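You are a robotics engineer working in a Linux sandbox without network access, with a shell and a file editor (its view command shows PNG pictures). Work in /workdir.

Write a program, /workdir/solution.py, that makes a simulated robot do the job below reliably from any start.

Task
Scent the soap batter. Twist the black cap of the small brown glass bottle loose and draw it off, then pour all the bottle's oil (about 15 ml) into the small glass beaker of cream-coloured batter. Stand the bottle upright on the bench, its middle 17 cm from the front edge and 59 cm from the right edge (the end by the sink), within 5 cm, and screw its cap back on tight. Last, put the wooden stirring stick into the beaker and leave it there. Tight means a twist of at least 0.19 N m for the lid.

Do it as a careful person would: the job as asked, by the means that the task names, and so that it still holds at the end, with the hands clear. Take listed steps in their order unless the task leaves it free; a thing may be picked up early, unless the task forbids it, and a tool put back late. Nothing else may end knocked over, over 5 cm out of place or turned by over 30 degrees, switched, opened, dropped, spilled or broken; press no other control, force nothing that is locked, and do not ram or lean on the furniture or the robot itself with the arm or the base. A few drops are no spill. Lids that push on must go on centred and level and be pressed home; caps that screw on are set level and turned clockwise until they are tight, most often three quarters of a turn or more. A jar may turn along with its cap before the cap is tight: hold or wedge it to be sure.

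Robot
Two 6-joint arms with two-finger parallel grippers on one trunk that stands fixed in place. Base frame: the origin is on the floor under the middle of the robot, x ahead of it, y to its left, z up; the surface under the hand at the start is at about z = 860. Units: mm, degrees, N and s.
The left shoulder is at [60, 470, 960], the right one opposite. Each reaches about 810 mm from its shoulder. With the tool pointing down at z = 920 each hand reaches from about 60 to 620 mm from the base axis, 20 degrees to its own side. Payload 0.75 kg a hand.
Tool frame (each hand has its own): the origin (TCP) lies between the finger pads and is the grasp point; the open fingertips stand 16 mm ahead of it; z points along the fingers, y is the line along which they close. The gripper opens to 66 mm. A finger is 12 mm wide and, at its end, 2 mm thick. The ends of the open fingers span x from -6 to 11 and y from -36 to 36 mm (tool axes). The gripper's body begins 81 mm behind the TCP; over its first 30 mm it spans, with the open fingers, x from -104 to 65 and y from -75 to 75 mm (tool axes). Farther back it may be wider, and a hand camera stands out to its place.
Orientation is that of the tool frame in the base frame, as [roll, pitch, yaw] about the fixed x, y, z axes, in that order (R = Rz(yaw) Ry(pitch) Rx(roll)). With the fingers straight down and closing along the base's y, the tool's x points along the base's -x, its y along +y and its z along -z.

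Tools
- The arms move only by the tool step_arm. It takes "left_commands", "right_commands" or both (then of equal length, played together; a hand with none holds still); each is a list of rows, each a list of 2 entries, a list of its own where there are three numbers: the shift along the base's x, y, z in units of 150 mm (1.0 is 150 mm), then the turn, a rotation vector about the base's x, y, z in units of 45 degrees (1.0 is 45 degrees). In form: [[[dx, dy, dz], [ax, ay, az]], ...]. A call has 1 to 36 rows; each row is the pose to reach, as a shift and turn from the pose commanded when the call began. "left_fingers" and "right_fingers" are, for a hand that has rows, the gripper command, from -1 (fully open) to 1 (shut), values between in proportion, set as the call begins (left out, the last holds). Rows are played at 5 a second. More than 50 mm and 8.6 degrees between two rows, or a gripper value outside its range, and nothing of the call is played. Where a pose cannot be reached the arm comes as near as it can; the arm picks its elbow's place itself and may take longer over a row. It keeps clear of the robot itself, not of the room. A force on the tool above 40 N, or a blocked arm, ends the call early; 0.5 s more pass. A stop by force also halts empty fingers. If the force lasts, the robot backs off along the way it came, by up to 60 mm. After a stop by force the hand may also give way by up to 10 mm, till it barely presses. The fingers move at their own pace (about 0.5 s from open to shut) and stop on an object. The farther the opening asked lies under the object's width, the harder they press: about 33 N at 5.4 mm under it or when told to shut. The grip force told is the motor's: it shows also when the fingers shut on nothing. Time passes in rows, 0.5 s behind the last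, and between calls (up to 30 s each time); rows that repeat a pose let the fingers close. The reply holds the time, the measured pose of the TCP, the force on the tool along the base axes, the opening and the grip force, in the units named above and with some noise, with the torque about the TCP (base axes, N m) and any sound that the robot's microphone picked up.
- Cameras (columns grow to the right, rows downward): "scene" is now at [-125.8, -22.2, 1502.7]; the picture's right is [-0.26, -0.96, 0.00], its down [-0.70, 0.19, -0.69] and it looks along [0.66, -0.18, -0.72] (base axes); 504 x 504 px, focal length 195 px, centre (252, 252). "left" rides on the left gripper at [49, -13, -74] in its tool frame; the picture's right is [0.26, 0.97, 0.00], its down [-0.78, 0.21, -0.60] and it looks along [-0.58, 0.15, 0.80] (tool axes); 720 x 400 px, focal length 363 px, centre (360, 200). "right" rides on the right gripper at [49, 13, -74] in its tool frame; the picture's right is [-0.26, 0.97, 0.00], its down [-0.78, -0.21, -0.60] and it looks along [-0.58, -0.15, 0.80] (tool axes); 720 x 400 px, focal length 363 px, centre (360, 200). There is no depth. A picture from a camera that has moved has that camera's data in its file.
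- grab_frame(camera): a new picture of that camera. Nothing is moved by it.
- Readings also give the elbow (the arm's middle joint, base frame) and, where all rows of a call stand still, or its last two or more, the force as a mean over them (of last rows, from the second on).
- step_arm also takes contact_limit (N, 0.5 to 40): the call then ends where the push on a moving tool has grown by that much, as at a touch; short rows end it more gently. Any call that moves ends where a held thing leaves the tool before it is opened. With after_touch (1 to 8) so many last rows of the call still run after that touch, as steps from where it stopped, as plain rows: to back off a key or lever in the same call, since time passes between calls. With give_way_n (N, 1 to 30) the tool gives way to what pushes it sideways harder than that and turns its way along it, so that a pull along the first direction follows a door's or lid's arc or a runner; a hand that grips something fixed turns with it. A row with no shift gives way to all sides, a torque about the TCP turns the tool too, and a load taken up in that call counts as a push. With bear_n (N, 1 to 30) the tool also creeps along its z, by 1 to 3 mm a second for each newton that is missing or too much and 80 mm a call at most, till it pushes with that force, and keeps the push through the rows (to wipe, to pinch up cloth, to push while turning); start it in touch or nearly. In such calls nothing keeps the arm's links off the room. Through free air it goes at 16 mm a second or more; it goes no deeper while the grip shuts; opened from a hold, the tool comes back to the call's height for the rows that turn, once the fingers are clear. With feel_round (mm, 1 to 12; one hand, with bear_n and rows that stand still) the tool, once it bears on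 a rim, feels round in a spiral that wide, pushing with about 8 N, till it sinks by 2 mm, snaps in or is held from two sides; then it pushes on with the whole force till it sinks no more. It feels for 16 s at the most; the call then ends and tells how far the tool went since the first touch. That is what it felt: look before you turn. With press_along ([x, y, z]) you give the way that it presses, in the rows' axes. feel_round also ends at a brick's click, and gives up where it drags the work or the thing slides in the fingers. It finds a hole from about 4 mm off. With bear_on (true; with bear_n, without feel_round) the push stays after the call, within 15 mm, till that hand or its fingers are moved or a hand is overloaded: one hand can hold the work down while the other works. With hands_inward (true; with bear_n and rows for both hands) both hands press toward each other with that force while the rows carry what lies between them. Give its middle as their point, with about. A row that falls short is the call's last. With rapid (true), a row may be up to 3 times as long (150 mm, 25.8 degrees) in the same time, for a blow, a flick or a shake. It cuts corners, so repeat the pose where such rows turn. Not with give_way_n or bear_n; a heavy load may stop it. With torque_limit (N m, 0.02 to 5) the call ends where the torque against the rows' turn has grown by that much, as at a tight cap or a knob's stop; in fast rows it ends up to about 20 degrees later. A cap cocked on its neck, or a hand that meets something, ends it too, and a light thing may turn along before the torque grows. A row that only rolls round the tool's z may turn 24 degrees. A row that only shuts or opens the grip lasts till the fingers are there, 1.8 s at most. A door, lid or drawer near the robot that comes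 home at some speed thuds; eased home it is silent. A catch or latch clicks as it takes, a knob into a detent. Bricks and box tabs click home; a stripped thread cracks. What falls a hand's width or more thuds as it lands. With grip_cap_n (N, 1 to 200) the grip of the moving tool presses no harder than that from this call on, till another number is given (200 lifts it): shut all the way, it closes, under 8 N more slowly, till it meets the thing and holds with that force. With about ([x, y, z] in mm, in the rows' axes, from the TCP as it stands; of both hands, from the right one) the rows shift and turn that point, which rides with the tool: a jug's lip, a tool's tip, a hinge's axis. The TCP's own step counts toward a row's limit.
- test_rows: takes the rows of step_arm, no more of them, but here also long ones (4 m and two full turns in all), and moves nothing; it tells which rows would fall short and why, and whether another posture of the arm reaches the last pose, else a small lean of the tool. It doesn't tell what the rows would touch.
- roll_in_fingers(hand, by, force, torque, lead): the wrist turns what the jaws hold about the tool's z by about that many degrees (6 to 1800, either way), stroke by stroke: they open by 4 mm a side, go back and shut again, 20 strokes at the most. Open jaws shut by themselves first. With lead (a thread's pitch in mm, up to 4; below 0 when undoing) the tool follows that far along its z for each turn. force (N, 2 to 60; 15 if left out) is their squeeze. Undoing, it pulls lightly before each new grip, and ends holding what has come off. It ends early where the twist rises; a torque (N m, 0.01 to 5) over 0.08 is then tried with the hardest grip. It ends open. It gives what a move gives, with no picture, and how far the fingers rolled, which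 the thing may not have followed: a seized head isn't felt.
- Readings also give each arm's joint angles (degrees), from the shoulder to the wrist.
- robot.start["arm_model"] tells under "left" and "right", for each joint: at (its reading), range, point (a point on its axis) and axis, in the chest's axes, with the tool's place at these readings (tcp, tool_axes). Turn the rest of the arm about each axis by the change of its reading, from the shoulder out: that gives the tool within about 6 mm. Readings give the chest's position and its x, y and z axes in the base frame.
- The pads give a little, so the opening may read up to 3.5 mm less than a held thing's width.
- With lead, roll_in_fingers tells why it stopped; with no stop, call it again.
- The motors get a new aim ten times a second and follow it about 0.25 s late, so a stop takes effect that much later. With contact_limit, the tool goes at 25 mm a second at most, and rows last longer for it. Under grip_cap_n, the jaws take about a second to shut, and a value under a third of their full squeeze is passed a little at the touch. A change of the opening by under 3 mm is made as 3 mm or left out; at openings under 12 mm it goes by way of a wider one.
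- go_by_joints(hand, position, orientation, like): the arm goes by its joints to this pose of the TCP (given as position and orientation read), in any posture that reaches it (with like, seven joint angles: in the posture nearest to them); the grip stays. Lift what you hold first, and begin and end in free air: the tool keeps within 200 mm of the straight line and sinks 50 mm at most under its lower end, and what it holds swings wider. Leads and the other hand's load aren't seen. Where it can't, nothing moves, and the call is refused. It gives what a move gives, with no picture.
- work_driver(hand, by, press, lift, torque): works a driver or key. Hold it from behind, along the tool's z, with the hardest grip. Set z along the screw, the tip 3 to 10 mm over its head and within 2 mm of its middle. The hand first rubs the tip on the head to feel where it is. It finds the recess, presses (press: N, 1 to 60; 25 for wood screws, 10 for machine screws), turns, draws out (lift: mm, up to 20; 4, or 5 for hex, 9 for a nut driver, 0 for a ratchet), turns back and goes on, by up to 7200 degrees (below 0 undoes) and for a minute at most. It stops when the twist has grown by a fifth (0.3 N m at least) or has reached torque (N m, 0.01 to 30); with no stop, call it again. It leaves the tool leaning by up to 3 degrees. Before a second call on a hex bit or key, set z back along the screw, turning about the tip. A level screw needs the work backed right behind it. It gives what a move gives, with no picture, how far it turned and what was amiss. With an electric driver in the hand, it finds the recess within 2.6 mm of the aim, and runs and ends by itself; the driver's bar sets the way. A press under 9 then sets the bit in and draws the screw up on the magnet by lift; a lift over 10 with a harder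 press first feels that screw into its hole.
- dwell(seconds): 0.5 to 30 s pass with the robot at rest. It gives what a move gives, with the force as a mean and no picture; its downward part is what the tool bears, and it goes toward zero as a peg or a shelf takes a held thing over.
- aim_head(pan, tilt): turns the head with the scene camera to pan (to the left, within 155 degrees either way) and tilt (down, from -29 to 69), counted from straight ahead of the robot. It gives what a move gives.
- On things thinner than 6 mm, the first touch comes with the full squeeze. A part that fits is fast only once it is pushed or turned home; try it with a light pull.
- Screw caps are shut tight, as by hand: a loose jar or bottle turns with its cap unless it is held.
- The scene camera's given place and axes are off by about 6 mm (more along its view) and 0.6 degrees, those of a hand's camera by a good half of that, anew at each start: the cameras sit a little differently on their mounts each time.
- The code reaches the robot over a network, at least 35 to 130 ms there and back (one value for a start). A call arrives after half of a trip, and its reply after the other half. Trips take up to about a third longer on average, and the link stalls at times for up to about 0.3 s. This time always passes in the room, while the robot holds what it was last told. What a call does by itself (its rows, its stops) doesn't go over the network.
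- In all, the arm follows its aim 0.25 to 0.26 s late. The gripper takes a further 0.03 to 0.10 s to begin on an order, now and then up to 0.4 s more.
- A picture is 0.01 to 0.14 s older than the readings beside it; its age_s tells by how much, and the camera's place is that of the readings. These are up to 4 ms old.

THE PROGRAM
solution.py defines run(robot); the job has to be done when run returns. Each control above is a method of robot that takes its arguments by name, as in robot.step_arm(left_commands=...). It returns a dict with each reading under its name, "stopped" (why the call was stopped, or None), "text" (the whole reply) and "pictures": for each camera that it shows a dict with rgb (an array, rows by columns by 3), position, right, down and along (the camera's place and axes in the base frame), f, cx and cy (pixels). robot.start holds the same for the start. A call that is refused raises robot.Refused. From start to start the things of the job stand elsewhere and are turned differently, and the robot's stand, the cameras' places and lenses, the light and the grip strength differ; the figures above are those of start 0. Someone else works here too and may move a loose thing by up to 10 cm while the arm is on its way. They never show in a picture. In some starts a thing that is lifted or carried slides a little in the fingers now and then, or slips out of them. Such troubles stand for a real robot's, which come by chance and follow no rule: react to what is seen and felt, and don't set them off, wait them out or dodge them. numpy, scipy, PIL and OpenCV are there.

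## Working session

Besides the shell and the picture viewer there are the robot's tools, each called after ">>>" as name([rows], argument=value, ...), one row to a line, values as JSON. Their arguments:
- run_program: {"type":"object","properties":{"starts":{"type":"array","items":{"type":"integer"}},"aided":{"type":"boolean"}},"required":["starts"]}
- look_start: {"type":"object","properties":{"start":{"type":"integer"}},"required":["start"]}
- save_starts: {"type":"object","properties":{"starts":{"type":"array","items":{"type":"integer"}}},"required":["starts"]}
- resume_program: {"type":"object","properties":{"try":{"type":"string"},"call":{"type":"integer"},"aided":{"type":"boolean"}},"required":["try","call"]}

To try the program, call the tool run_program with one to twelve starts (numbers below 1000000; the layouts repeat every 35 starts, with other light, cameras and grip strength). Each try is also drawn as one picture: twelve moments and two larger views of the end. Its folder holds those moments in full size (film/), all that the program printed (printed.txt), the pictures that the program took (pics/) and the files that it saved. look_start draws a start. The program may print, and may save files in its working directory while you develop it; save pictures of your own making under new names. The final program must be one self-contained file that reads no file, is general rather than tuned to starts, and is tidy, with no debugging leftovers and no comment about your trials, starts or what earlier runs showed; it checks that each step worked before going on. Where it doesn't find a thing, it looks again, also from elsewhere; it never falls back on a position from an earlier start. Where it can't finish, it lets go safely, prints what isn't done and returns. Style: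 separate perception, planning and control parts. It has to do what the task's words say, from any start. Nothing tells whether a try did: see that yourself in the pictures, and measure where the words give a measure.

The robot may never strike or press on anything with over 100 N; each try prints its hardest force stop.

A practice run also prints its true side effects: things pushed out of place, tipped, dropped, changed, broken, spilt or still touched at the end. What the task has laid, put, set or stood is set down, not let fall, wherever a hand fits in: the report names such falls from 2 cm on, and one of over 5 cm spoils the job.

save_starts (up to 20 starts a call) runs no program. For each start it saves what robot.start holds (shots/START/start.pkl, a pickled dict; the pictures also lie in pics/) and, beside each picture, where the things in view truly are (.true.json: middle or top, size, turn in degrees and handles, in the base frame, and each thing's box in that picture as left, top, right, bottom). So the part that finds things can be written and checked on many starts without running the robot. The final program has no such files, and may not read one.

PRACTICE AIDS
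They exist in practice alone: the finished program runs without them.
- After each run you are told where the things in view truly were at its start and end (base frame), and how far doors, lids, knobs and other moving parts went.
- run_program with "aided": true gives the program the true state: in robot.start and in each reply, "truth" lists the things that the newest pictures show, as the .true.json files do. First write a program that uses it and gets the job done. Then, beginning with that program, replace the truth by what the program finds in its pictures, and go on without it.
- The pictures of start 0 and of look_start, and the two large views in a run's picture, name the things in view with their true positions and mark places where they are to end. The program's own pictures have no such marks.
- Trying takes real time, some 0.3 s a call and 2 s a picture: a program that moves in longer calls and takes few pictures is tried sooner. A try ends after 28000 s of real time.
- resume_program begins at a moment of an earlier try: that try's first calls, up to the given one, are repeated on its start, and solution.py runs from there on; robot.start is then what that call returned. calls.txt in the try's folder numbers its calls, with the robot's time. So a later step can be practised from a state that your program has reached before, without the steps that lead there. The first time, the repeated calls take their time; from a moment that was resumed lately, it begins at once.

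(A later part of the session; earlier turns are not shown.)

>>> run_program(starts=[2003,2012,2004,2005], aided=true)

```text
start 2003: the program ran to its end; ended at 277 s after 128 calls; force stops 0; side effects: none; picture: runs/033_start2003/film.png
truly, at the start (base frame, mm): oil dropper bottle middle [330.0, 140.0, 900.0], turned -60.0 degrees; batter beaker middle [396.0, -17.0, 907.0], turned -30.0 degrees; soap bench top [675.0, 550.0, 860.0], turned -90.0 degrees; stirring stick middle [720.0, -280.0, 959.0], turned -90.0 degrees; lid middle [330.0, 140.0, 934.0], turned -60.0 degrees; kitchen scale tare button middle [524.0, 95.0, 879.0], slid to -0.0 (shut 0.0, open 2.0); soap mould middle [525.0, -150.0, 878.0], turned -90.0 degrees; rubber stamp middle [520.0, -280.0, 899.0], turned -90.0 degrees; press lever middle [648.0, 430.0, 1174.0], turned to -0.0 degrees (shut 0.0, open 90.0); fresh calendula soap bar middle [520.0, 375.0, 872.0], turned -96.0 degrees; kitchen scale middle [610.0, 150.0, 869.0], turned -90.0 degrees
truly, at the end (base frame, mm): oil dropper bottle middle [330.0, 141.0, 900.0], turned -49.0 degrees; batter beaker middle [396.0, -17.0, 907.0], turned -30.0 degrees; soap bench top [675.0, 550.0, 860.0], turned -90.0 degrees; stirring stick middle [720.0, -280.0, 959.0], turned -90.0 degrees; rubber stamp middle [520.0, -280.0, 899.0], turned -90.0 degrees; lid middle [432.0, 312.0, 869.0], turned -120.0 degrees; soap mould middle [525.0, -150.0, 878.0], turned -90.0 degrees; batch card middle [530.0, -420.0, 860.0], turned -87.0 degrees; fresh calendula soap bar middle [520.0, 375.0, 872.0], turned -96.0 degrees; soap mould middle [630.0, -190.0, 878.0], turned -90.0 degrees; press lever middle [648.0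, 430.0, 1174.0], turned to -0.0 degrees (shut 0.0, open 90.0); fresh lavender soap bar middle [525.0, 500.0, 872.0], turned -86.0 degrees; press ram middle [660.0, 470.0, 1034.0], slid to -0.0 (shut 0.0, open 38.0); tool pot middle [720.0, -280.0, 905.0], turned -90.0 degrees; kitchen scale tare button middle [524.0, 95.0, 879.0], slid to -0.0 (shut 0.0, open 2.0); fresh juniper soap bar middle [625.0, 310.0, 872.0], turned -5.0 degrees
truly, parts that move: kitchen scale tare button slides from 0 (shut) to 2 (open) mm: -0 at the start, -0 to -0 on the way, -0 at the end; press lever turns from 0 (shut) to 90 (open) degrees: -0 at the start, -0 to -0 on the way, -0 at the end; pink pigment pump slides from 0 (shut) to 13 (open) mm: -0 at the start, -0 to -0 on the way, -0 at the end; press ram slides from 0 (shut) to 38 (open) mm: -0 at the start, -0 to -0 on the way, -0 at the end; stirrer plate heat dial turns from 270 (shut) to 0 (open) degrees: 270 at the start, 270 to 270 on the way, 270 at the end
in pour 95: Trouble: there is no way to pour where the beaker stands.
in pour 100: Trouble: there is no way to pour where the beaker stands.
in pour 105: Trouble: there is no way to pour where the beaker stands.
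in pour 110: Trouble: there is no way to pour where the beaker stands.
in pour 115: Trouble: there is no way to pour where the beaker stands.
Not done: pour the oil into the beaker; stand the bottle at its place; screw the cap on tight; put the stick into the beaker; leave the bottle at its place.
cpu 32 calls 128

start 2012: the program ran to its end; ended at 405 s after 141 calls; force stops 0; side effects: none; picture: runs/033_start2012/film.png
truly, at the start (base frame, mm): oil dropper bottle middle [380.0, 190.0, 900.0], turned -60.0 degrees; batter beaker middle [481.0, -46.0, 907.0], turned -109.0 degrees; soap bench top [725.0, 600.0, 860.0], turned -90.0 degrees; stirring stick middle [770.0, -230.0, 959.0], turned -90.0 degrees; lid middle [380.0, 190.0, 934.0], turned -60.0 degrees; soap mould middle [575.0, -100.0, 878.0], turned -90.0 degrees; kitchen scale tare button middle [574.0, 145.0, 879.0], slid to -0.0 (shut 0.0, open 2.0); rubber stamp middle [570.0, -230.0, 899.0], turned -90.0 degrees
truly, at the end (base frame, mm): oil dropper bottle middle [431.0, 274.0, 900.0], turned -60.0 degrees; batter beaker middle [481.0, -46.0, 907.0], turned -109.0 degrees; stirring stick middle [770.0, -230.0, 959.0], turned -90.0 degrees; lid middle [431.0, 274.0, 934.0], turned -60.0 degrees; rubber stamp middle [570.0, -230.0, 899.0], turned -90.0 degrees; batch card middle [580.0, -370.0, 860.0], turned -87.0 degrees; soap mould middle [575.0, -100.0, 878.0], turned -90.0 degrees; fresh calendula soap bar middle [570.0, 425.0, 872.0], turned -96.0 degrees; soap mould middle [680.0, -140.0, 878.0], turned -90.0 degrees; kitchen scale tare button middle [574.0, 145.0, 879.0], slid to -0.0 (shut 0.0, open 2.0); press lever middle [698.0, 480.0, 1174.0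], turned to -0.0 degrees (shut 0.0, open 90.0); fresh lavender soap bar middle [575.0, 550.0, 872.0], turned -86.0 degrees
truly, parts that move: kitchen scale tare button slides from 0 (shut) to 2 (open) mm: -0 at the start, -0 to -0 on the way, -0 at the end; pink pigment pump slides from 0 (shut) to 13 (open) mm: -0 at the start, -0 to -0 on the way, -0 at the end; press lever turns from 0 (shut) to 90 (open) degrees: -0 at the start, -0 to -0 on the way, -0 at the end; press ram slides from 0 (shut) to 38 (open) mm: -0 at the start, -0 to -0 on the way, -0 at the end
INJECT carry_bottle 35
in hold_bottle 65: in open_bottle 65: Trouble: the bottle is not where it was.
in hold_bottle 82: in open_bottle 82: Trouble: the bottle is not to be seen.
in hold_bottle 100: in open_bottle 100: Trouble: the bottle is not to be seen.
in hold_bottle 118: in open_bottle 118: Trouble: the bottle is not to be seen.
in hold_bottle 136: in open_bottle 136: Trouble: the bottle is not to be seen.
Not done: take the cap off; pour the oil into the beaker; stand the bottle at its place; screw the cap on tight; put the stick into the beaker; leave the bottle at its place.
cpu 64 calls 141

start 2004: the program ran to its end; ended at 640 s after 295 calls; force stops 0; side effects: none; picture: runs/033_start2004/film.png
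truly, at the start (base frame, mm): oil dropper bottle middle [330.0, 140.0, 900.0], turned -60.0 degrees; batter beaker middle [454.0, -7.0, 907.0], turned 85.0 degrees; soap bench top [675.0, 550.0, 860.0], turned -90.0 degrees; stirring stick middle [720.0, -280.0, 959.0], turned -90.0 degrees; lid middle [330.0, 140.0, 934.0], turned -60.0 degrees; kitchen scale tare button middle [524.0, 95.0, 879.0], slid to -0.0 (shut 0.0, open 2.0); soap mould middle [525.0, -150.0, 878.0], turned -90.0 degrees; fresh calendula soap bar middle [520.0, 375.0, 872.0], turned -96.0 degrees; rubber stamp middle [520.0, -280.0, 899.0], turned -90.0 degrees; kitchen scale middle [610.0, 150.0, 869.0], turned -90.0 degrees; press lever middle [648.0, 430.0, 1174.0], turned to -0.0 degrees (shut 0.0, open 90.0)
truly, at the end (base frame, mm): oil dropper bottle middle [369.0, 75.0, 900.0], turned -52.0 degrees; batter beaker middle [454.0, -7.0, 907.0], turned 85.0 degrees; soap bench top [675.0, 550.0, 860.0], turned -90.0 degrees; stirring stick middle [453.0, -28.0, 951.0], turned -72.0 degrees; rubber stamp middle [520.0, -280.0, 899.0], turned -90.0 degrees; soap mould middle [525.0, -150.0, 878.0], turned -90.0 degrees; batch card middle [530.0, -420.0, 860.0], turned -87.0 degrees; lid middle [369.0, 75.0, 935.0], turned 20.0 degrees; fresh calendula soap bar middle [520.0, 375.0, 872.0], turned -96.0 degrees; soap mould middle [630.0, -190.0, 878.0], turned -90.0 degrees; press lever middle [648.0, 430.0, 1174.0], turned to -0.0 degrees (shut 0.0, open 90.0); fresh lavender soap bar middle [525.0, 500.0, 872.0], turned -86.0 degrees; press ram middle [660.0, 470.0, 1034.0], slid to -0.0 (shut 0.0, open 38.0); tool pot middle [720.0, -280.0, 905.0], turned -90.0 degrees; fresh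 juniper soap bar middle [625.0, 310.0, 872.0], turned -5.0 degrees
truly, parts that move: kitchen scale tare button slides from 0 (shut) to 2 (open) mm: -0 at the start, -0 to -0 on the way, -0 at the end; press lever turns from 0 (shut) to 90 (open) degrees: -0 at the start, -0 to -0 on the way, -0 at the end; pink pigment pump slides from 0 (shut) to 13 (open) mm: -0 at the start, -0 to -0 on the way, -0 at the end; press ram slides from 0 (shut) to 38 (open) mm: -0 at the start, -0 to -0 on the way, -0 at the end; stirrer plate heat dial turns from 270 (shut) to 0 (open) degrees: 270 at the start, 270 to 270 on the way, 270 at the end; stirrer plate stir dial turns from 0 (shut) to 180 (open) degrees: 0 at the start, 0 to 0 on the way, 0 at the end; left hot plate heat dial turns from 210 (shut) to 0 (open) degrees: 210 at the start, 210 to 210 on the way, 210 at the end; right hot plate heat dial turns from 210 (shut) to 0 (open) degrees: 210 at the start, 210 to 210 on the way, 210 at the end
set on in 11 calls, off [-0.2  1.7]
tight 280.0 0.37 60.0
INJECT carry_after 195
INJECT drop_stick_take_stick 227
in take_stick 231: in put_stick 231: Trouble: held thing left the tool.
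The job is done.
cpu 83 calls 295

start 2005: the program ran to its end; ended at 518 s after 252 calls; force stops 0; side effects: none; picture: runs/033_start2005/film.png
truly, at the start (base frame, mm): oil dropper bottle middle [330.0, 140.0, 900.0], turned -60.0 degrees; batter beaker middle [557.0, 2.0, 907.0], turned 4.0 degrees; soap bench top [675.0, 550.0, 860.0], turned -90.0 degrees; stirring stick middle [720.0, -280.0, 959.0], turned -90.0 degrees; lid middle [330.0, 140.0, 934.0], turned -60.0 degrees; kitchen scale tare button middle [524.0, 95.0, 879.0], slid to -0.0 (shut 0.0, open 2.0); soap mould middle [525.0, -150.0, 878.0], turned -90.0 degrees; rubber stamp middle [520.0, -280.0, 899.0], turned -90.0 degrees; fresh calendula soap bar middle [520.0, 375.0, 872.0], turned -96.0 degrees; kitchen scale middle [610.0, 150.0, 869.0], turned -90.0 degrees; press lever middle [648.0, 430.0, 1174.0], turned to -0.0 degrees (shut 0.0, open 90.0)
truly, at the end (base frame, mm): oil dropper bottle middle [369.0, 75.0, 900.0], turned -59.0 degrees; batter beaker middle [557.0, 2.0, 907.0], turned 4.0 degrees; soap bench top [675.0, 550.0, 860.0], turned -90.0 degrees; stirring stick middle [719.0, -276.0, 959.0], turned -91.0 degrees; rubber stamp middle [520.0, -280.0, 899.0], turned -90.0 degrees; soap mould middle [525.0, -150.0, 878.0], turned -90.0 degrees; batch card middle [530.0, -420.0, 860.0], turned -87.0 degrees; fresh calendula soap bar middle [520.0, 375.0, 872.0], turned -96.0 degrees; lid middle [369.0, 75.0, 935.0], turned 14.0 degrees; soap mould middle [630.0, -190.0, 878.0], turned -90.0 degrees; press lever middle [648.0, 430.0, 1174.0], turned to -0.0 degrees (shut 0.0, open 90.0); fresh lavender soap bar middle [525.0, 500.0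, 872.0], turned -86.0 degrees; press ram middle [660.0, 470.0, 1034.0], slid to -0.0 (shut 0.0, open 38.0); tool pot middle [720.0, -280.0, 905.0], turned -90.0 degrees; fresh juniper soap bar middle [625.0, 310.0, 872.0], turned -5.0 degrees; kitchen scale tare button middle [524.0, 95.0, 879.0], slid to -0.0 (shut 0.0, open 2.0)
truly, parts that move: kitchen scale tare button slides from 0 (shut) to 2 (open) mm: -0 at the start, -0 to -0 on the way, -0 at the end; press lever turns from 0 (shut) to 90 (open) degrees: -0 at the start, -0 to -0 on the way, -0 at the end; pink pigment pump slides from 0 (shut) to 13 (open) mm: -0 at the start, -0 to -0 on the way, -0 at the end; press ram slides from 0 (shut) to 38 (open) mm: -0 at the start, -0 to -0 on the way, -0 at the end; stirrer plate stir dial turns from 0 (shut) to 180 (open) degrees: 0 at the start, 0 to 0 on the way, 0 at the end; stirrer plate heat dial turns from 270 (shut) to 0 (open) degrees: 270 at the start, 270 to 270 on the way, 270 at the end; left hot plate heat dial turns from 210 (shut) to 0 (open) degrees: 210 at the start, 210 to 210 on the way, 210 at the end; right hot plate heat dial turns from 210 (shut) to 0 (open) degrees: 210 at the start, 210 to 210 on the way, 210 at the end
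set on in 14 calls, off [0.1 1.4]
tight 275.0 0.38 60.0
SLID put_stick 214 stick8.2 [ 0.8 -0.2 10.5] 3.6
in put_stick 214: Trouble: there is no way to reach into the beaker.
in put_stick 219: Trouble: there is no way to reach into the beaker.
in put_stick 225: Trouble: there is no way to reach into the beaker.
in put_stick 231: Trouble: there is no way to reach into the beaker.
in put_stick 237: Trouble: there is no way to reach into the beaker.
Not done: put the stick into the beaker; leave the bottle at its place.
cpu 54 calls 252
```

```bash
cd /workdir && ls && ls dev runs | head -120 && wc -l src/* && cat dev/mk.sh dev/lg.sh
```

```text
__pycache__
dev
mont.py
old
pics
runs
shots
solution.py
src
start0
tab.py
v
dev:
__pycache__
base.py
bmap.py
bot.py
e1.py
e2.py
e3.py
e4.py
ed.py
harness.py
inject.py
inject_plan.txt
kin.py
lg.sh
lib.py
loc007_1.pkl
loc007_2.pkl
loc007_3.pkl
map.pkl
mk.sh
mm.py
probe.py
startposes.pkl
stats.py
stubs.py
t1.py
t10.py
t11.py
t12.py
t2.py
t3.py
t4.py
t5.py
t6.py
t7.py
t8.py
t9.py
truepose.py
u1.py
u10.py
u11.py
u12.py
u13.py
u2.py
u20.py
u21.py
u22.py
u23.py
u24.py
u25.py
u26.py
u27.py
u28.py
u29.py
u3.py
u4.py
u5.py
u6.py
u7.py
u8.py
u9.py
x1.py
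x2.py
x3.py
x4.py
x5.py
x6.py
x7.py
x8.py

runs:
002_start1
004_start0
005_start0
005_start1
005_start2
006_start0
007_start1
007_start2
007_start3
008_start0
009_start0
010_start0
011_start0
012_start0
013_start0
014_start0
014_start14
015_start0
016_start0
017_start0
018_start0
019_start14
020_start14
020_start3
020_start6
021_start1
021_start10
021_start2
021_start4
021_start5
021_start7
021_start8
021_start9
022_start20
023_start20
024_start20
025_start20
026_start15
026_start17
026_start25
026_start30
027_start36
027_start42
027_start45
027_start46
027_start47
027_start48
027_start51
   35 src/s0_head.py
  152 src/s1_geom.py
  305 src/s2_calib.py
  222 src/s3_detect.py
  208 src/s4_plan.py
  201 src/s5_control.py
  561 src/s6_job.py
 1684 total
#!/bin/bash
cd /workdir; cat src/s*.py "$@" > solution.py; python3 -m py_compile solution.py
#!/bin/bash
# lg.sh RUN : perception lines only
grep -E '^(==|!!|      (loc|find_pl|batter|plan|stands)|    v)' /workdir/runs/$1/log.txt | sed -E 's/ +/ /g; s/oil\[.*//; s/sti\[.*//' | awk '/^ v/{printf "\n%s",$0;next}{printf " |%s",$0}' | sed -E 's/\[ /[/g; s/ \]/]/g; s/\[-?0\. -?0\.\]//g; s/ loc//g; s/ 860\.\]/]/g'; echo
```

```bash
cd /workdir && cat src/s6_job.py
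```

```text
# ======================================================================== looking for things

NEAR, FAR = 14.0, 140.0     # how far from where it was last seen a thing is expected, and searched for


class Thing:
    """What is known of a thing: how it looks now, and where it was last seen."""

    def __init__(self, name, guises):
        self.name, self.guises = name, guises
        self.looks, self.pose, self.missing = guises[0], None, True

    @property
    def foot(self):
        return self.pose.p

    def note(self, found):
        """Takes over what a search has found, and tells whether it found anything."""
        self.missing = found is None
        if found:
            self.pose, self.looks = found
        return not self.missing


class Scout:
    """Moves the hand cameras to where they see, and keeps track of the things."""

    def __init__(self, arms):
        self.survey = Survey({arm.side: arm.model for arm in arms})

    def look(self, arm):
        return self.survey.add(arm.picture())

    def tour(self, arm, shift):
        """Pictures the bench from many poses, for the arm's errors and for what stands there."""
        views = []
        for pose in survey_poses(arm.side, arm.model, shift):
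            arm.swing(pose)
            views.append(self.look(arm))
        arm.model.fingertips = see_fingertips(views, arm.model.nominal_mount)
        return views

    def confirm(self, arm, thing):
        """Makes sure, from where the hand is, that a thing is about where it was. Returns the picture."""
        view = self.look(arm)
        if not thing.note(find_standing([view], [thing.looks], thing.pose, NEAR)):
            raise Trouble(f"the {thing.name} is not where it was")
        return view

    def search(self, arm, thing):
        """Looks for a thing from one side after another, where it was and all round."""
        views = []
        arm.rise()
        for pose in lookouts(arm.model, thing.foot + thing.looks.height / 2 * UP):
            arm.swing(pose)
            views.append(self.look(arm))
            if len(views) > 1 and thing.note(find_standing(views, thing.guises, thing.pose, FAR)):
                thing.note(find_standing(views, thing.guises, thing.pose, NEAR))
                return
        raise Trouble(f"the {thing.name} is not to be seen")

    def search_stick(self, arm, stick):
        """Looks for the stick where it was last seen, then place by place. Returns the pictures of it."""
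        places = [at_height(place, BENCH_Z + POT_FLOOR) for place in STICK_SEARCH]
        for place in ([stick.foot] if stick.pose else []) + places:
            views = []
            for pose in lookouts(arm.model, place + 160 * UP, 12, 290)[:2]:
                arm.swing(pose)
                views.append(self.look(arm))
            if views and (stick.note(find_standing(views, stick.guises, upright(place), FAR))
                          or stick.note(find_standing(views, stick.guises, upright(place), 60, lean=30))):
                return views
        raise Trouble("the stick is not to be seen")


# ======================================================================== the job

ATTEMPTS = 5
BOTTLE_GRIP, CAP_GRIP, STICK_GRIP = (27.5, 33.5), (20.0, 25.0), (3.0, 19.0)     # openings that tell a good hold


class Load(NamedTuple):
    """A held thing, its looks and pose in the tool frame, and the tool's pose where it was taken."""
    thing: Thing
    looks: Looks
    pose: Pose
    taken_at: Pose


def needed(plan, what):
    if plan is None:
        raise Trouble(f"there is no way to {what}")
    return plan


class Job:
    """The steps of the job. Each first brings about what it needs, so that it can be tried again."""

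    def __init__(self, robot):
        self.link = Link(robot)
        self.left, self.right = Arm(self.link, "left"), Arm(self.link, "right")
        self.models = {"left": self.left.model, "right": self.right.model}
        self.scout = Scout([self.left, self.right])
        self.bottle = Thing("bottle", [SHUT_BOTTLE, LOOSELY_CAPPED_BOTTLE, OPEN_BOTTLE])
        self.cap, self.beaker, self.stick = Thing("cap", [CAP]), Thing("beaker", [BEAKER]), Thing("stick", STICKS)
        self.loads = {self.left: None, self.right: None}
        self.tours = 0
        self.place = None           # where the bottle is to end
        self.heading = None         # of the right hand at the bottle
        self.plain_batter = None    # a picture of it without the oil
        self.screwed = 0.0          # how far the cap has been turned since it was set on

    def steps(self):
        return {"find the things": self.look_round,
                "take the cap off": self.open_bottle,
                "pour the oil into the beaker": self.pour,
                "stand the bottle at its place": self.stand_bottle,
                "screw the cap on tight": self.shut_bottle,
                "put the stick into the beaker": self.put_stick,
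                "leave the bottle at its place": self.check_bottle}

    # ---------------------------------------------------------------- handling in general

    def pinch(self, arm, thing, openings):
        if not openings[0] < arm.grip(0) < openings[1]:
            thing.missing = True
            raise Trouble(f"the {arm.side} fingers missed the {thing.name}")

    def take(self, arm, thing, pose, looks=None):
        """Notes that a hand holds a thing, which the fingers have drawn to their middle."""
        held = arm.pose.inverse().then(pose)
        middle = held.out(held.into(np.zeros(3)) * UP)
        self.loads[arm] = Load(thing, looks or thing.looks, held.shifted([0, -middle[1], 0]), arm.pose)

    def holds(self, arm, thing):
        return self.loads[arm] is not None and self.loads[arm].thing is thing

    def see_load(self, arm):
        """Where the held thing now sits in the hand."""
        load = self.loads[arm]
        self.loads[arm] = load._replace(pose=find_in_hand(self.scout.look(arm), load.looks, load.pose))
        return self.loads[arm].pose

    def set_down(self, arm, axes, spot):
        """Stands the held thing upright on the bench, coming from just above it, and lets go."""
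        stand = levelled(axes, self.see_load(arm), spot)
        stand = stand.shifted(max(BENCH_Z + 2 - lowest(stand), 0) * UP)
        arm.line(stand.shifted(5 * UP), 30)
        arm.settle(stand.shifted(5 * UP), 1.5, 2)
        if not arm.lower_onto(stand, 16):
            raise Trouble(f"the {self.loads[arm].thing.name} does not meet the bench")
        self.release(arm)

    def release(self, arm):
        """Opens the fingers, gently at first, from a thing that stands."""
        load, self.loads[arm] = self.loads[arm], None
        load.thing.pose = upright(at_height(arm.pose.out(load.pose.p), BENCH_Z))
        arm.grip(arm.opening + 10)
        arm.grip(FULL_OPENING)

    def withdraw(self, arm):
        """Takes an empty hand away from the things."""
        arm.grip(FULL_OPENING)
        if arm is self.right and lowest(arm.pose) < FREE_HEIGHT:
            arm.line(over_hold(arm.pose))
        elif arm.pose.p[2] < FREE_HEIGHT + 20:
            arm.line(Pose(at_height(arm.pose.p, FREE_HEIGHT + 35), arm.pose.R))
        arm.park()

    def regroup(self):
        """After a trouble: notes what has slipped, and brings the hands to where a step can begin."""
        for arm, load in self.loads.items():
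            if load and arm.grip(0) < STICK_GRIP[0]:
                load.thing.pose = upright(at_height(arm.pose.out(load.pose.p), load.thing.foot[2]))
                load.thing.missing, self.loads[arm] = True, None
                self.bottle.missing |= load.thing is self.cap
        if self.holds(self.left, self.cap):
            self.put_cap_aside()
        elif self.loads[self.left]:
            self.put_back(self.left)
        else:
            self.withdraw(self.left)
        load = self.loads[self.right]
        if load and self.right.pose.out(load.pose.p)[2] > BENCH_Z + 8:
            self.lift_clear(self.right)
            self.right.line(PARKED["right"])
        else:
            if load:
                self.release(self.right)
            self.withdraw(self.right)

    def lift_clear(self, arm):
        """Raises the hand till it and its load are over all that stands about."""
        foot = arm.pose.out(self.loads[arm].pose.p)
        lack = FREE_HEIGHT - min(foot[2], lowest(arm.pose))
        if lack > 8:
            arm.line(arm.pose.shifted(lack * UP))

    def put_back(self, arm):
        """Stands a held thing where it was taken."""
        load = self.loads[arm]
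        self.lift_clear(arm)
        arm.line(load.taken_at.shifted(120 * UP))
        arm.line(load.taken_at.shifted(8 * UP), 50)
        arm.lower_onto(load.taken_at, 10)
        self.release(arm)
        self.withdraw(arm)

    def let_go(self):
        """Leaves the hands empty and clear."""
        self.regroup()
        if self.loads[self.right]:
            self.put_back(self.right)

    # ---------------------------------------------------------------- finding the things

    def look_round(self):
        scout, shift = self.scout, self.tours * 15 * level(120 * self.tours)
        if not self.tours:
            for arm in (self.left, self.right):
                scout.survey.add(View(arm.side, self.link.readings["pictures"][arm.side], arm.joints))
        self.tours += 1
        self.right.park()
        views = scout.tour(self.left, shift)
        self.left.park()
        views += scout.tour(self.right, shift)
        scout.survey.refine()
        self.place = find_place(scout.survey.views)
        if self.place is None:
            raise Trouble("the bench's edges are not to be seen")
        for thing in (self.bottle, self.beaker):
            thing.note((find_anywhere(views, thing.looks), thing.looks))
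        scout.search(self.right, self.beaker)

    # ---------------------------------------------------------------- the right hand and the bottle

    def hold_bottle(self):
        """Closes the right hand on the standing bottle."""
        right, bottle = self.right, self.bottle
        if self.holds(right, bottle):
            return
        if bottle.missing:
            self.scout.search(right, bottle)
        if plan_hold(self.models, bottle.foot, self.beaker.foot) is None and bottle.looks is SHUT_BOTTLE:
            self.bring_bottle()
        self.heading = needed(plan_hold(self.models, bottle.foot, self.beaker.foot), "get at the bottle")
        right.swing(over_hold(hold_pose(bottle.foot, self.heading)))
        self.scout.confirm(right, bottle)
        right.line(over_hold(hold_pose(bottle.foot, self.heading), 0.4))
        self.scout.confirm(right, bottle)
        right.line(hold_pose(bottle.foot, self.heading), 50)
        self.close_on_bottle()

    def close_on_bottle(self):
        right, bottle = self.right, self.bottle
        self.scout.look(right)
        right.settle(hold_pose(bottle.foot, self.heading), 1.5)
        self.pinch(right, bottle, BOTTLE_GRIP)
        right.lean(-UP, 0.8)
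        self.take(right, bottle, bottle.pose)

    def lift_bottle(self):
        """Takes the open bottle up, having learnt how it looks in the hand."""
        right, bottle = self.right, self.bottle
        self.hold_bottle()
        if right.pose.out(self.loads[right].pose.p)[2] < BENCH_Z + 8:
            self.take(right, bottle, bottle.pose)
            view, load = self.scout.look(right), self.loads[right]
            self.loads[right] = load._replace(looks=learn_bottle(view, view.tool.out(load.pose.p)))
            right.line(right.pose.shifted(10 * UP), 25)
            right.line(over_hold(right.pose))

    def pour(self):
        left, right, beaker = self.left, self.right, self.beaker

        def plan():
            return needed(plan_pour(right.model, self.see_load(right), beaker.foot), "pour where the beaker stands")

        if beaker.missing:
            self.scout.search(left, beaker)
            left.park()
        self.lift_bottle()
        poses = plan()
        right.line(poses[0])
        left.swing(needed(plan_watch(left.model, beaker.foot, poses[::5]), "watch the beaker"))
        view = self.scout.confirm(left, beaker)
        self.plain_batter = self.plain_batter or view
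        poses = plan()
        right.line(poses[0])
        try:
            right.through(poses[1:])
            self.link.call("dwell", seconds=5)
        finally:
            reached = np.argmin([norm(right.pose.step_to(pose)[1]) for pose in poses])
            right.through(poses[reached::-2] + poses[:1])
        if not oil_has_come(self.plain_batter, self.scout.look(left), beaker.foot):
            raise Trouble("no oil shows on the batter")
        left.park()

    def stand_at_place(self):
        """The spot for the bottle, and the right hand's heading there."""
        return needed(plan_stand(self.models, self.place, self.beaker.foot), "stand the bottle at its place")

    def stand_bottle(self):
        right = self.right
        self.lift_bottle()
        spot, self.heading = self.stand_at_place()
        axes = attitude(self.heading, HOLD_PITCH)
        right.line(over_hold(levelled(axes, self.see_load(right), spot), 1.1))
        right.line(over_hold(levelled(axes, self.see_load(right), spot), 0.25))
        self.set_down(right, axes, spot)
        self.close_on_bottle()

    # ---------------------------------------------------------------- the left hand and the cap

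    def heading_from_above(self, thing, spot):
        """The left hand's heading for holding a thing by the cap while it stands on a spot."""
        plan = plan_from_above(self.left.model, spot + thing.looks.height * UP, self.beaker.foot, self.right.pose)
        return needed(plan, f"get at the {thing.name} from above")[0]

    def reach_cap(self, thing, heading):
        """Brings the open left hand down round the cap, which is the top of the thing."""
        left, top = self.left, thing.looks.height * UP
        for height in (48, 0):
            left.line(cap_pose(thing.foot + top + height * UP, heading), 60)
            self.scout.confirm(left, thing)
        left.grip(40)
        left.settle(cap_pose(thing.foot + top, heading))

    def take_by_cap(self, thing):
        """Lifts a standing thing with the left hand."""
        left, heading = self.left, self.heading_from_above(thing, thing.foot)
        left.swing(cap_pose(thing.foot + (thing.looks.height + 120) * UP, heading))
        self.scout.confirm(left, thing)
        self.reach_cap(thing, heading)
        self.pinch(left, thing, CAP_GRIP)
        self.take(left, thing, thing.pose)
        left.line(left.pose.shifted(10 * UP), 25)
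        self.lift_clear(left)

    def leave_by_cap(self, spot, heading):
        """Stands what the left hand holds on a spot."""
        left, thing, axes = self.left, self.loads[self.left].thing, attitude(heading, 90)
        self.lift_clear(left)
        left.swing(levelled(axes, self.loads[left].pose, at_height(spot, FREE_HEIGHT)))
        left.line(levelled(axes, self.loads[left].pose, spot + 30 * UP))
        self.set_down(left, axes, spot)
        self.scout.confirm(left, thing)
        self.withdraw(left)

    def bring_bottle(self):
        """Carries the shut bottle to its place with the left hand."""
        self.right.park()
        spot, _ = self.stand_at_place()
        heading = self.heading_from_above(self.bottle, spot)
        self.take_by_cap(self.bottle)
        self.leave_by_cap(spot, heading)

    def put_cap_aside(self):
        spots = around(self.bottle.foot, (110, 140, 170, 200), range(60, 121, 15))
        spots = [spot for spot in spots if is_bare(self.scout.survey.views, spot)]
        plan = plan_cap_spot(self.left.model, spots, self.place, self.beaker.foot, self.right.pose)
        self.leave_by_cap(*needed(plan, "put the cap aside"))

    def stroke_range(self):
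        """The left hand's first and last heading for turning the cap, as far apart as the robot lets them be."""
        top, last = self.bottle.foot + (CAP_TOP_TIGHT - 10) * UP, self.heading + STROKE_ENDS[1]
        for first in np.arange(self.heading + STROKE_ENDS[0], last - 15, 10):
            if self.left.may_go([cap_pose(top, heading) for heading in np.linspace(first - 3, last, 8)]):
                return first, last
        raise Trouble("the left hand has no room at the cap")

    def go_over_bottle(self):
        self.left.swing(cap_pose(self.bottle.foot + 195 * UP, self.heading + 40))
        return self.stroke_range()

    def open_bottle(self):
        self.hold_bottle()
        if self.bottle.looks is not OPEN_BOTTLE:
            first, last = self.go_over_bottle()
            self.reach_cap(self.bottle, first)
            self.unscrew_cap(first, last)
            self.put_cap_aside()

    def unscrew_cap(self, first, last):
        """Turns the cap loose stroke by stroke, and draws it off."""
        left, bottle, stroke = self.left, self.bottle, last - first
        top = bottle.looks.height
        for turned in np.arange(stroke, 900, stroke):
            left.settle(cap_pose(bottle.foot + top * UP, first), 2.0, 2)
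            self.pinch(left, bottle, CAP_GRIP)
            rise = min(THREAD_PITCH * stroke / 360, CAP_TOP_LOOSE - top)
            left.roll(-stroke, -rise)
            top += rise
            self.cap.pose = upright(bottle.foot)
            seat, bottle_z = left.pose, self.right.pose.p[2]
            if turned > 330:
                self.take(left, self.cap, upright(bottle.foot + (top - CAP_HEIGHT) * UP))
                left.line(seat.shifted(7 * UP), 20)
                if (left.pose.p[2] - seat.p[2]) - (self.right.pose.p[2] - bottle_z) > 4.5:
                    break
                self.loads[left] = None
                left.line(seat, 20)
            left.grip(36)
            left.roll(stroke)
        else:
            raise Trouble("the cap does not come off")
        bottle.looks = OPEN_BOTTLE
        left.line(left.pose.shifted(16 * UP), 25)
        left.line(left.pose.shifted(50 * UP))
        self.scout.confirm(left, bottle)

    def shut_bottle(self):
        left, right, bottle = self.left, self.right, self.bottle
        self.hold_bottle()
        if bottle.looks is OPEN_BOTTLE:
            if self.cap.missing:
                self.scout.search(left, self.cap)
            self.take_by_cap(self.cap)
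            first, last = self.go_over_bottle()
            self.set_cap_on(last)
        else:
            first, last = self.go_over_bottle()
            self.reach_cap(bottle, last)
        self.screw_cap_tight(first, last)
        if self.screwed < 140:
            left.grip(36)
            self.unscrew_cap(first, last)
            raise Trouble("the cap was cocked on the neck")
        bottle.looks = SHUT_BOTTLE
        left.grip(FULL_OPENING)
        self.scout.confirm(left, bottle)
        self.withdraw(left)
        right.lower_onto(right.pose, 4)
        self.release(right)
        right.line(over_hold(right.pose))
        self.scout.confirm(right, bottle)
        right.park()

    def set_cap_on(self, heading):
        """Feels the held cap onto the bottle's neck, and lets it settle there."""
        left, bottle, axes = self.left, self.bottle, attitude(heading, 90)
        cap = self.see_load(left)
        left.line(levelled(axes, cap, bottle.foot + 140 * UP))
        self.scout.confirm(left, bottle)
        for mouth in spiral(bottle.foot + BOTTLE_HEIGHT * UP, 5):
            over = levelled(axes, cap, mouth + 4 * UP)
            left.line(over, 40)
            left.settle(over, 0.6)
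            left.line(over.shifted(-10 * UP), 15)
            if left.pose.out(cap.p)[2] < mouth[2] - 3.5:
                break
        else:
            raise Trouble("the cap does not go onto the neck")
        left.line(levelled(axes, cap, at_height(left.pose.out(cap.p), BENCH_Z + CAP_TOP_LOOSE - CAP_HEIGHT - 1)), 12)
        self.loads[left], self.screwed = None, 0.0
        self.cap.missing, bottle.looks = True, LOOSELY_CAPPED_BOTTLE
        left.grip(40)
        self.scout.confirm(left, bottle)
        left.settle(cap_pose(bottle.foot + (CAP_TOP_LOOSE - 0.5) * UP, heading))

    def screw_cap_tight(self, first, last):
        """Turns the cap, in ever smaller steps, till the twist is well over what counts as tight."""
        left = self.left
        left.lean(-UP, 0.7)
        self.pinch(left, self.bottle, CAP_GRIP)
        done = twist = firm = 0
        while twist < 1.85 * TIGHT_TWIST and firm < 4:
            if self.screwed > 720:
                self.screwed = 0.0
                raise Trouble("the cap does not get tight")
            step = 15 if twist < 0.9 * TIGHT_TWIST else 5
            if done + step > last - first + 3:
                left.grip(36)
                left.roll(-done)
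                self.pinch(left, self.bottle, CAP_GRIP)
                done = 0
            twist = left.roll(step, THREAD_PITCH * step / 360)
            self.screwed, done, firm = self.screwed + step, done + step, firm + (twist > 1.4 * TIGHT_TWIST)

    def check_bottle(self):
        """Looks that the bottle still stands at its place, and brings it back if not."""
        self.scout.search(self.left, self.bottle)
        if norm(self.bottle.foot - self.place) > 0.85 * PLACE_TOLERANCE:
            self.bring_bottle()
        self.left.park()

    # ---------------------------------------------------------------- the stick

    def take_stick(self, views):
        """Draws the stick, which the pictures show, out of its pot with the right hand."""
        right, stick = self.right, self.stick
        grasp, _ = needed(plan_stick_grasp(right.model, stick.pose), "get at the stick")
        right.swing(before_stick(grasp))
        views.append(self.scout.confirm(right, stick))
        leaning = angle_between(stick.pose.R[:, 2], UP) > 1
        if not stick.note(find_standing(views, stick.guises, stick.pose, NEAR, lean=5 if leaning else 0)):
            raise Trouble("the pictures do not agree on the stick")
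        grasp, out = needed(plan_stick_grasp(right.model, stick.pose), "get at the stick")
        right.line(grasp, 50)
        right.settle(grasp, 1.5)
        self.pinch(right, stick, STICK_GRIP)
        self.take(right, stick, stick.pose)
        right.line(out)

    def put_stick(self):
        left, right, beaker = self.left, self.right, self.beaker

        def plan():
            poses = plan_stick_drop(right.model, self.see_load(right), beaker.foot, self.bottle.foot)
            return needed(poses, "reach into the beaker")

        if beaker.missing:
            self.scout.search(left, beaker)
            left.park()
        if not self.holds(right, self.stick):
            views = self.scout.search_stick(right, self.stick)
            if stands_in(self.stick.pose, beaker.foot):
                right.park()
                return
            self.take_stick(views)
        over, down = plan()
        right.line(right.pose.shifted([min(over.p[0] - right.pose.p[0], 0), 0, 0]))
        right.line(over)
        left.swing(needed(plan_watch(left.model, beaker.foot, [over, down]), "watch the beaker"))
        before = self.scout.confirm(left, beaker)
        over, down = plan()
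        right.line(over)
        right.line(down.shifted(20 * UP), 50)
        right.line(down.shifted(-2 * UP), 15)
        self.release(right)
        right.line(right.pose.shifted(70 * UP))
        if not stick_has_come(before, self.scout.look(left), beaker.foot):
            raise Trouble("the stick is not seen in the beaker")
        left.park()
        right.park()


def attempt(job, step):
    """Tries a step, and again after a trouble. Tells whether it has worked."""
    for count in range(ATTEMPTS):
        try:
            if count:
                job.regroup()
            step()
            return True
        except (Trouble, ValueError) as trouble:
            print(f"Trouble: {trouble}.")
    return False


def run(robot):
    job = Job(robot)
    steps = job.steps()
    for name in list(steps):
        if not attempt(job, steps[name]):
            attempt(job, job.let_go)
            print("Not done:", "; ".join(steps) + ".")
            return
        del steps[name]
    print("The job is done.")
```

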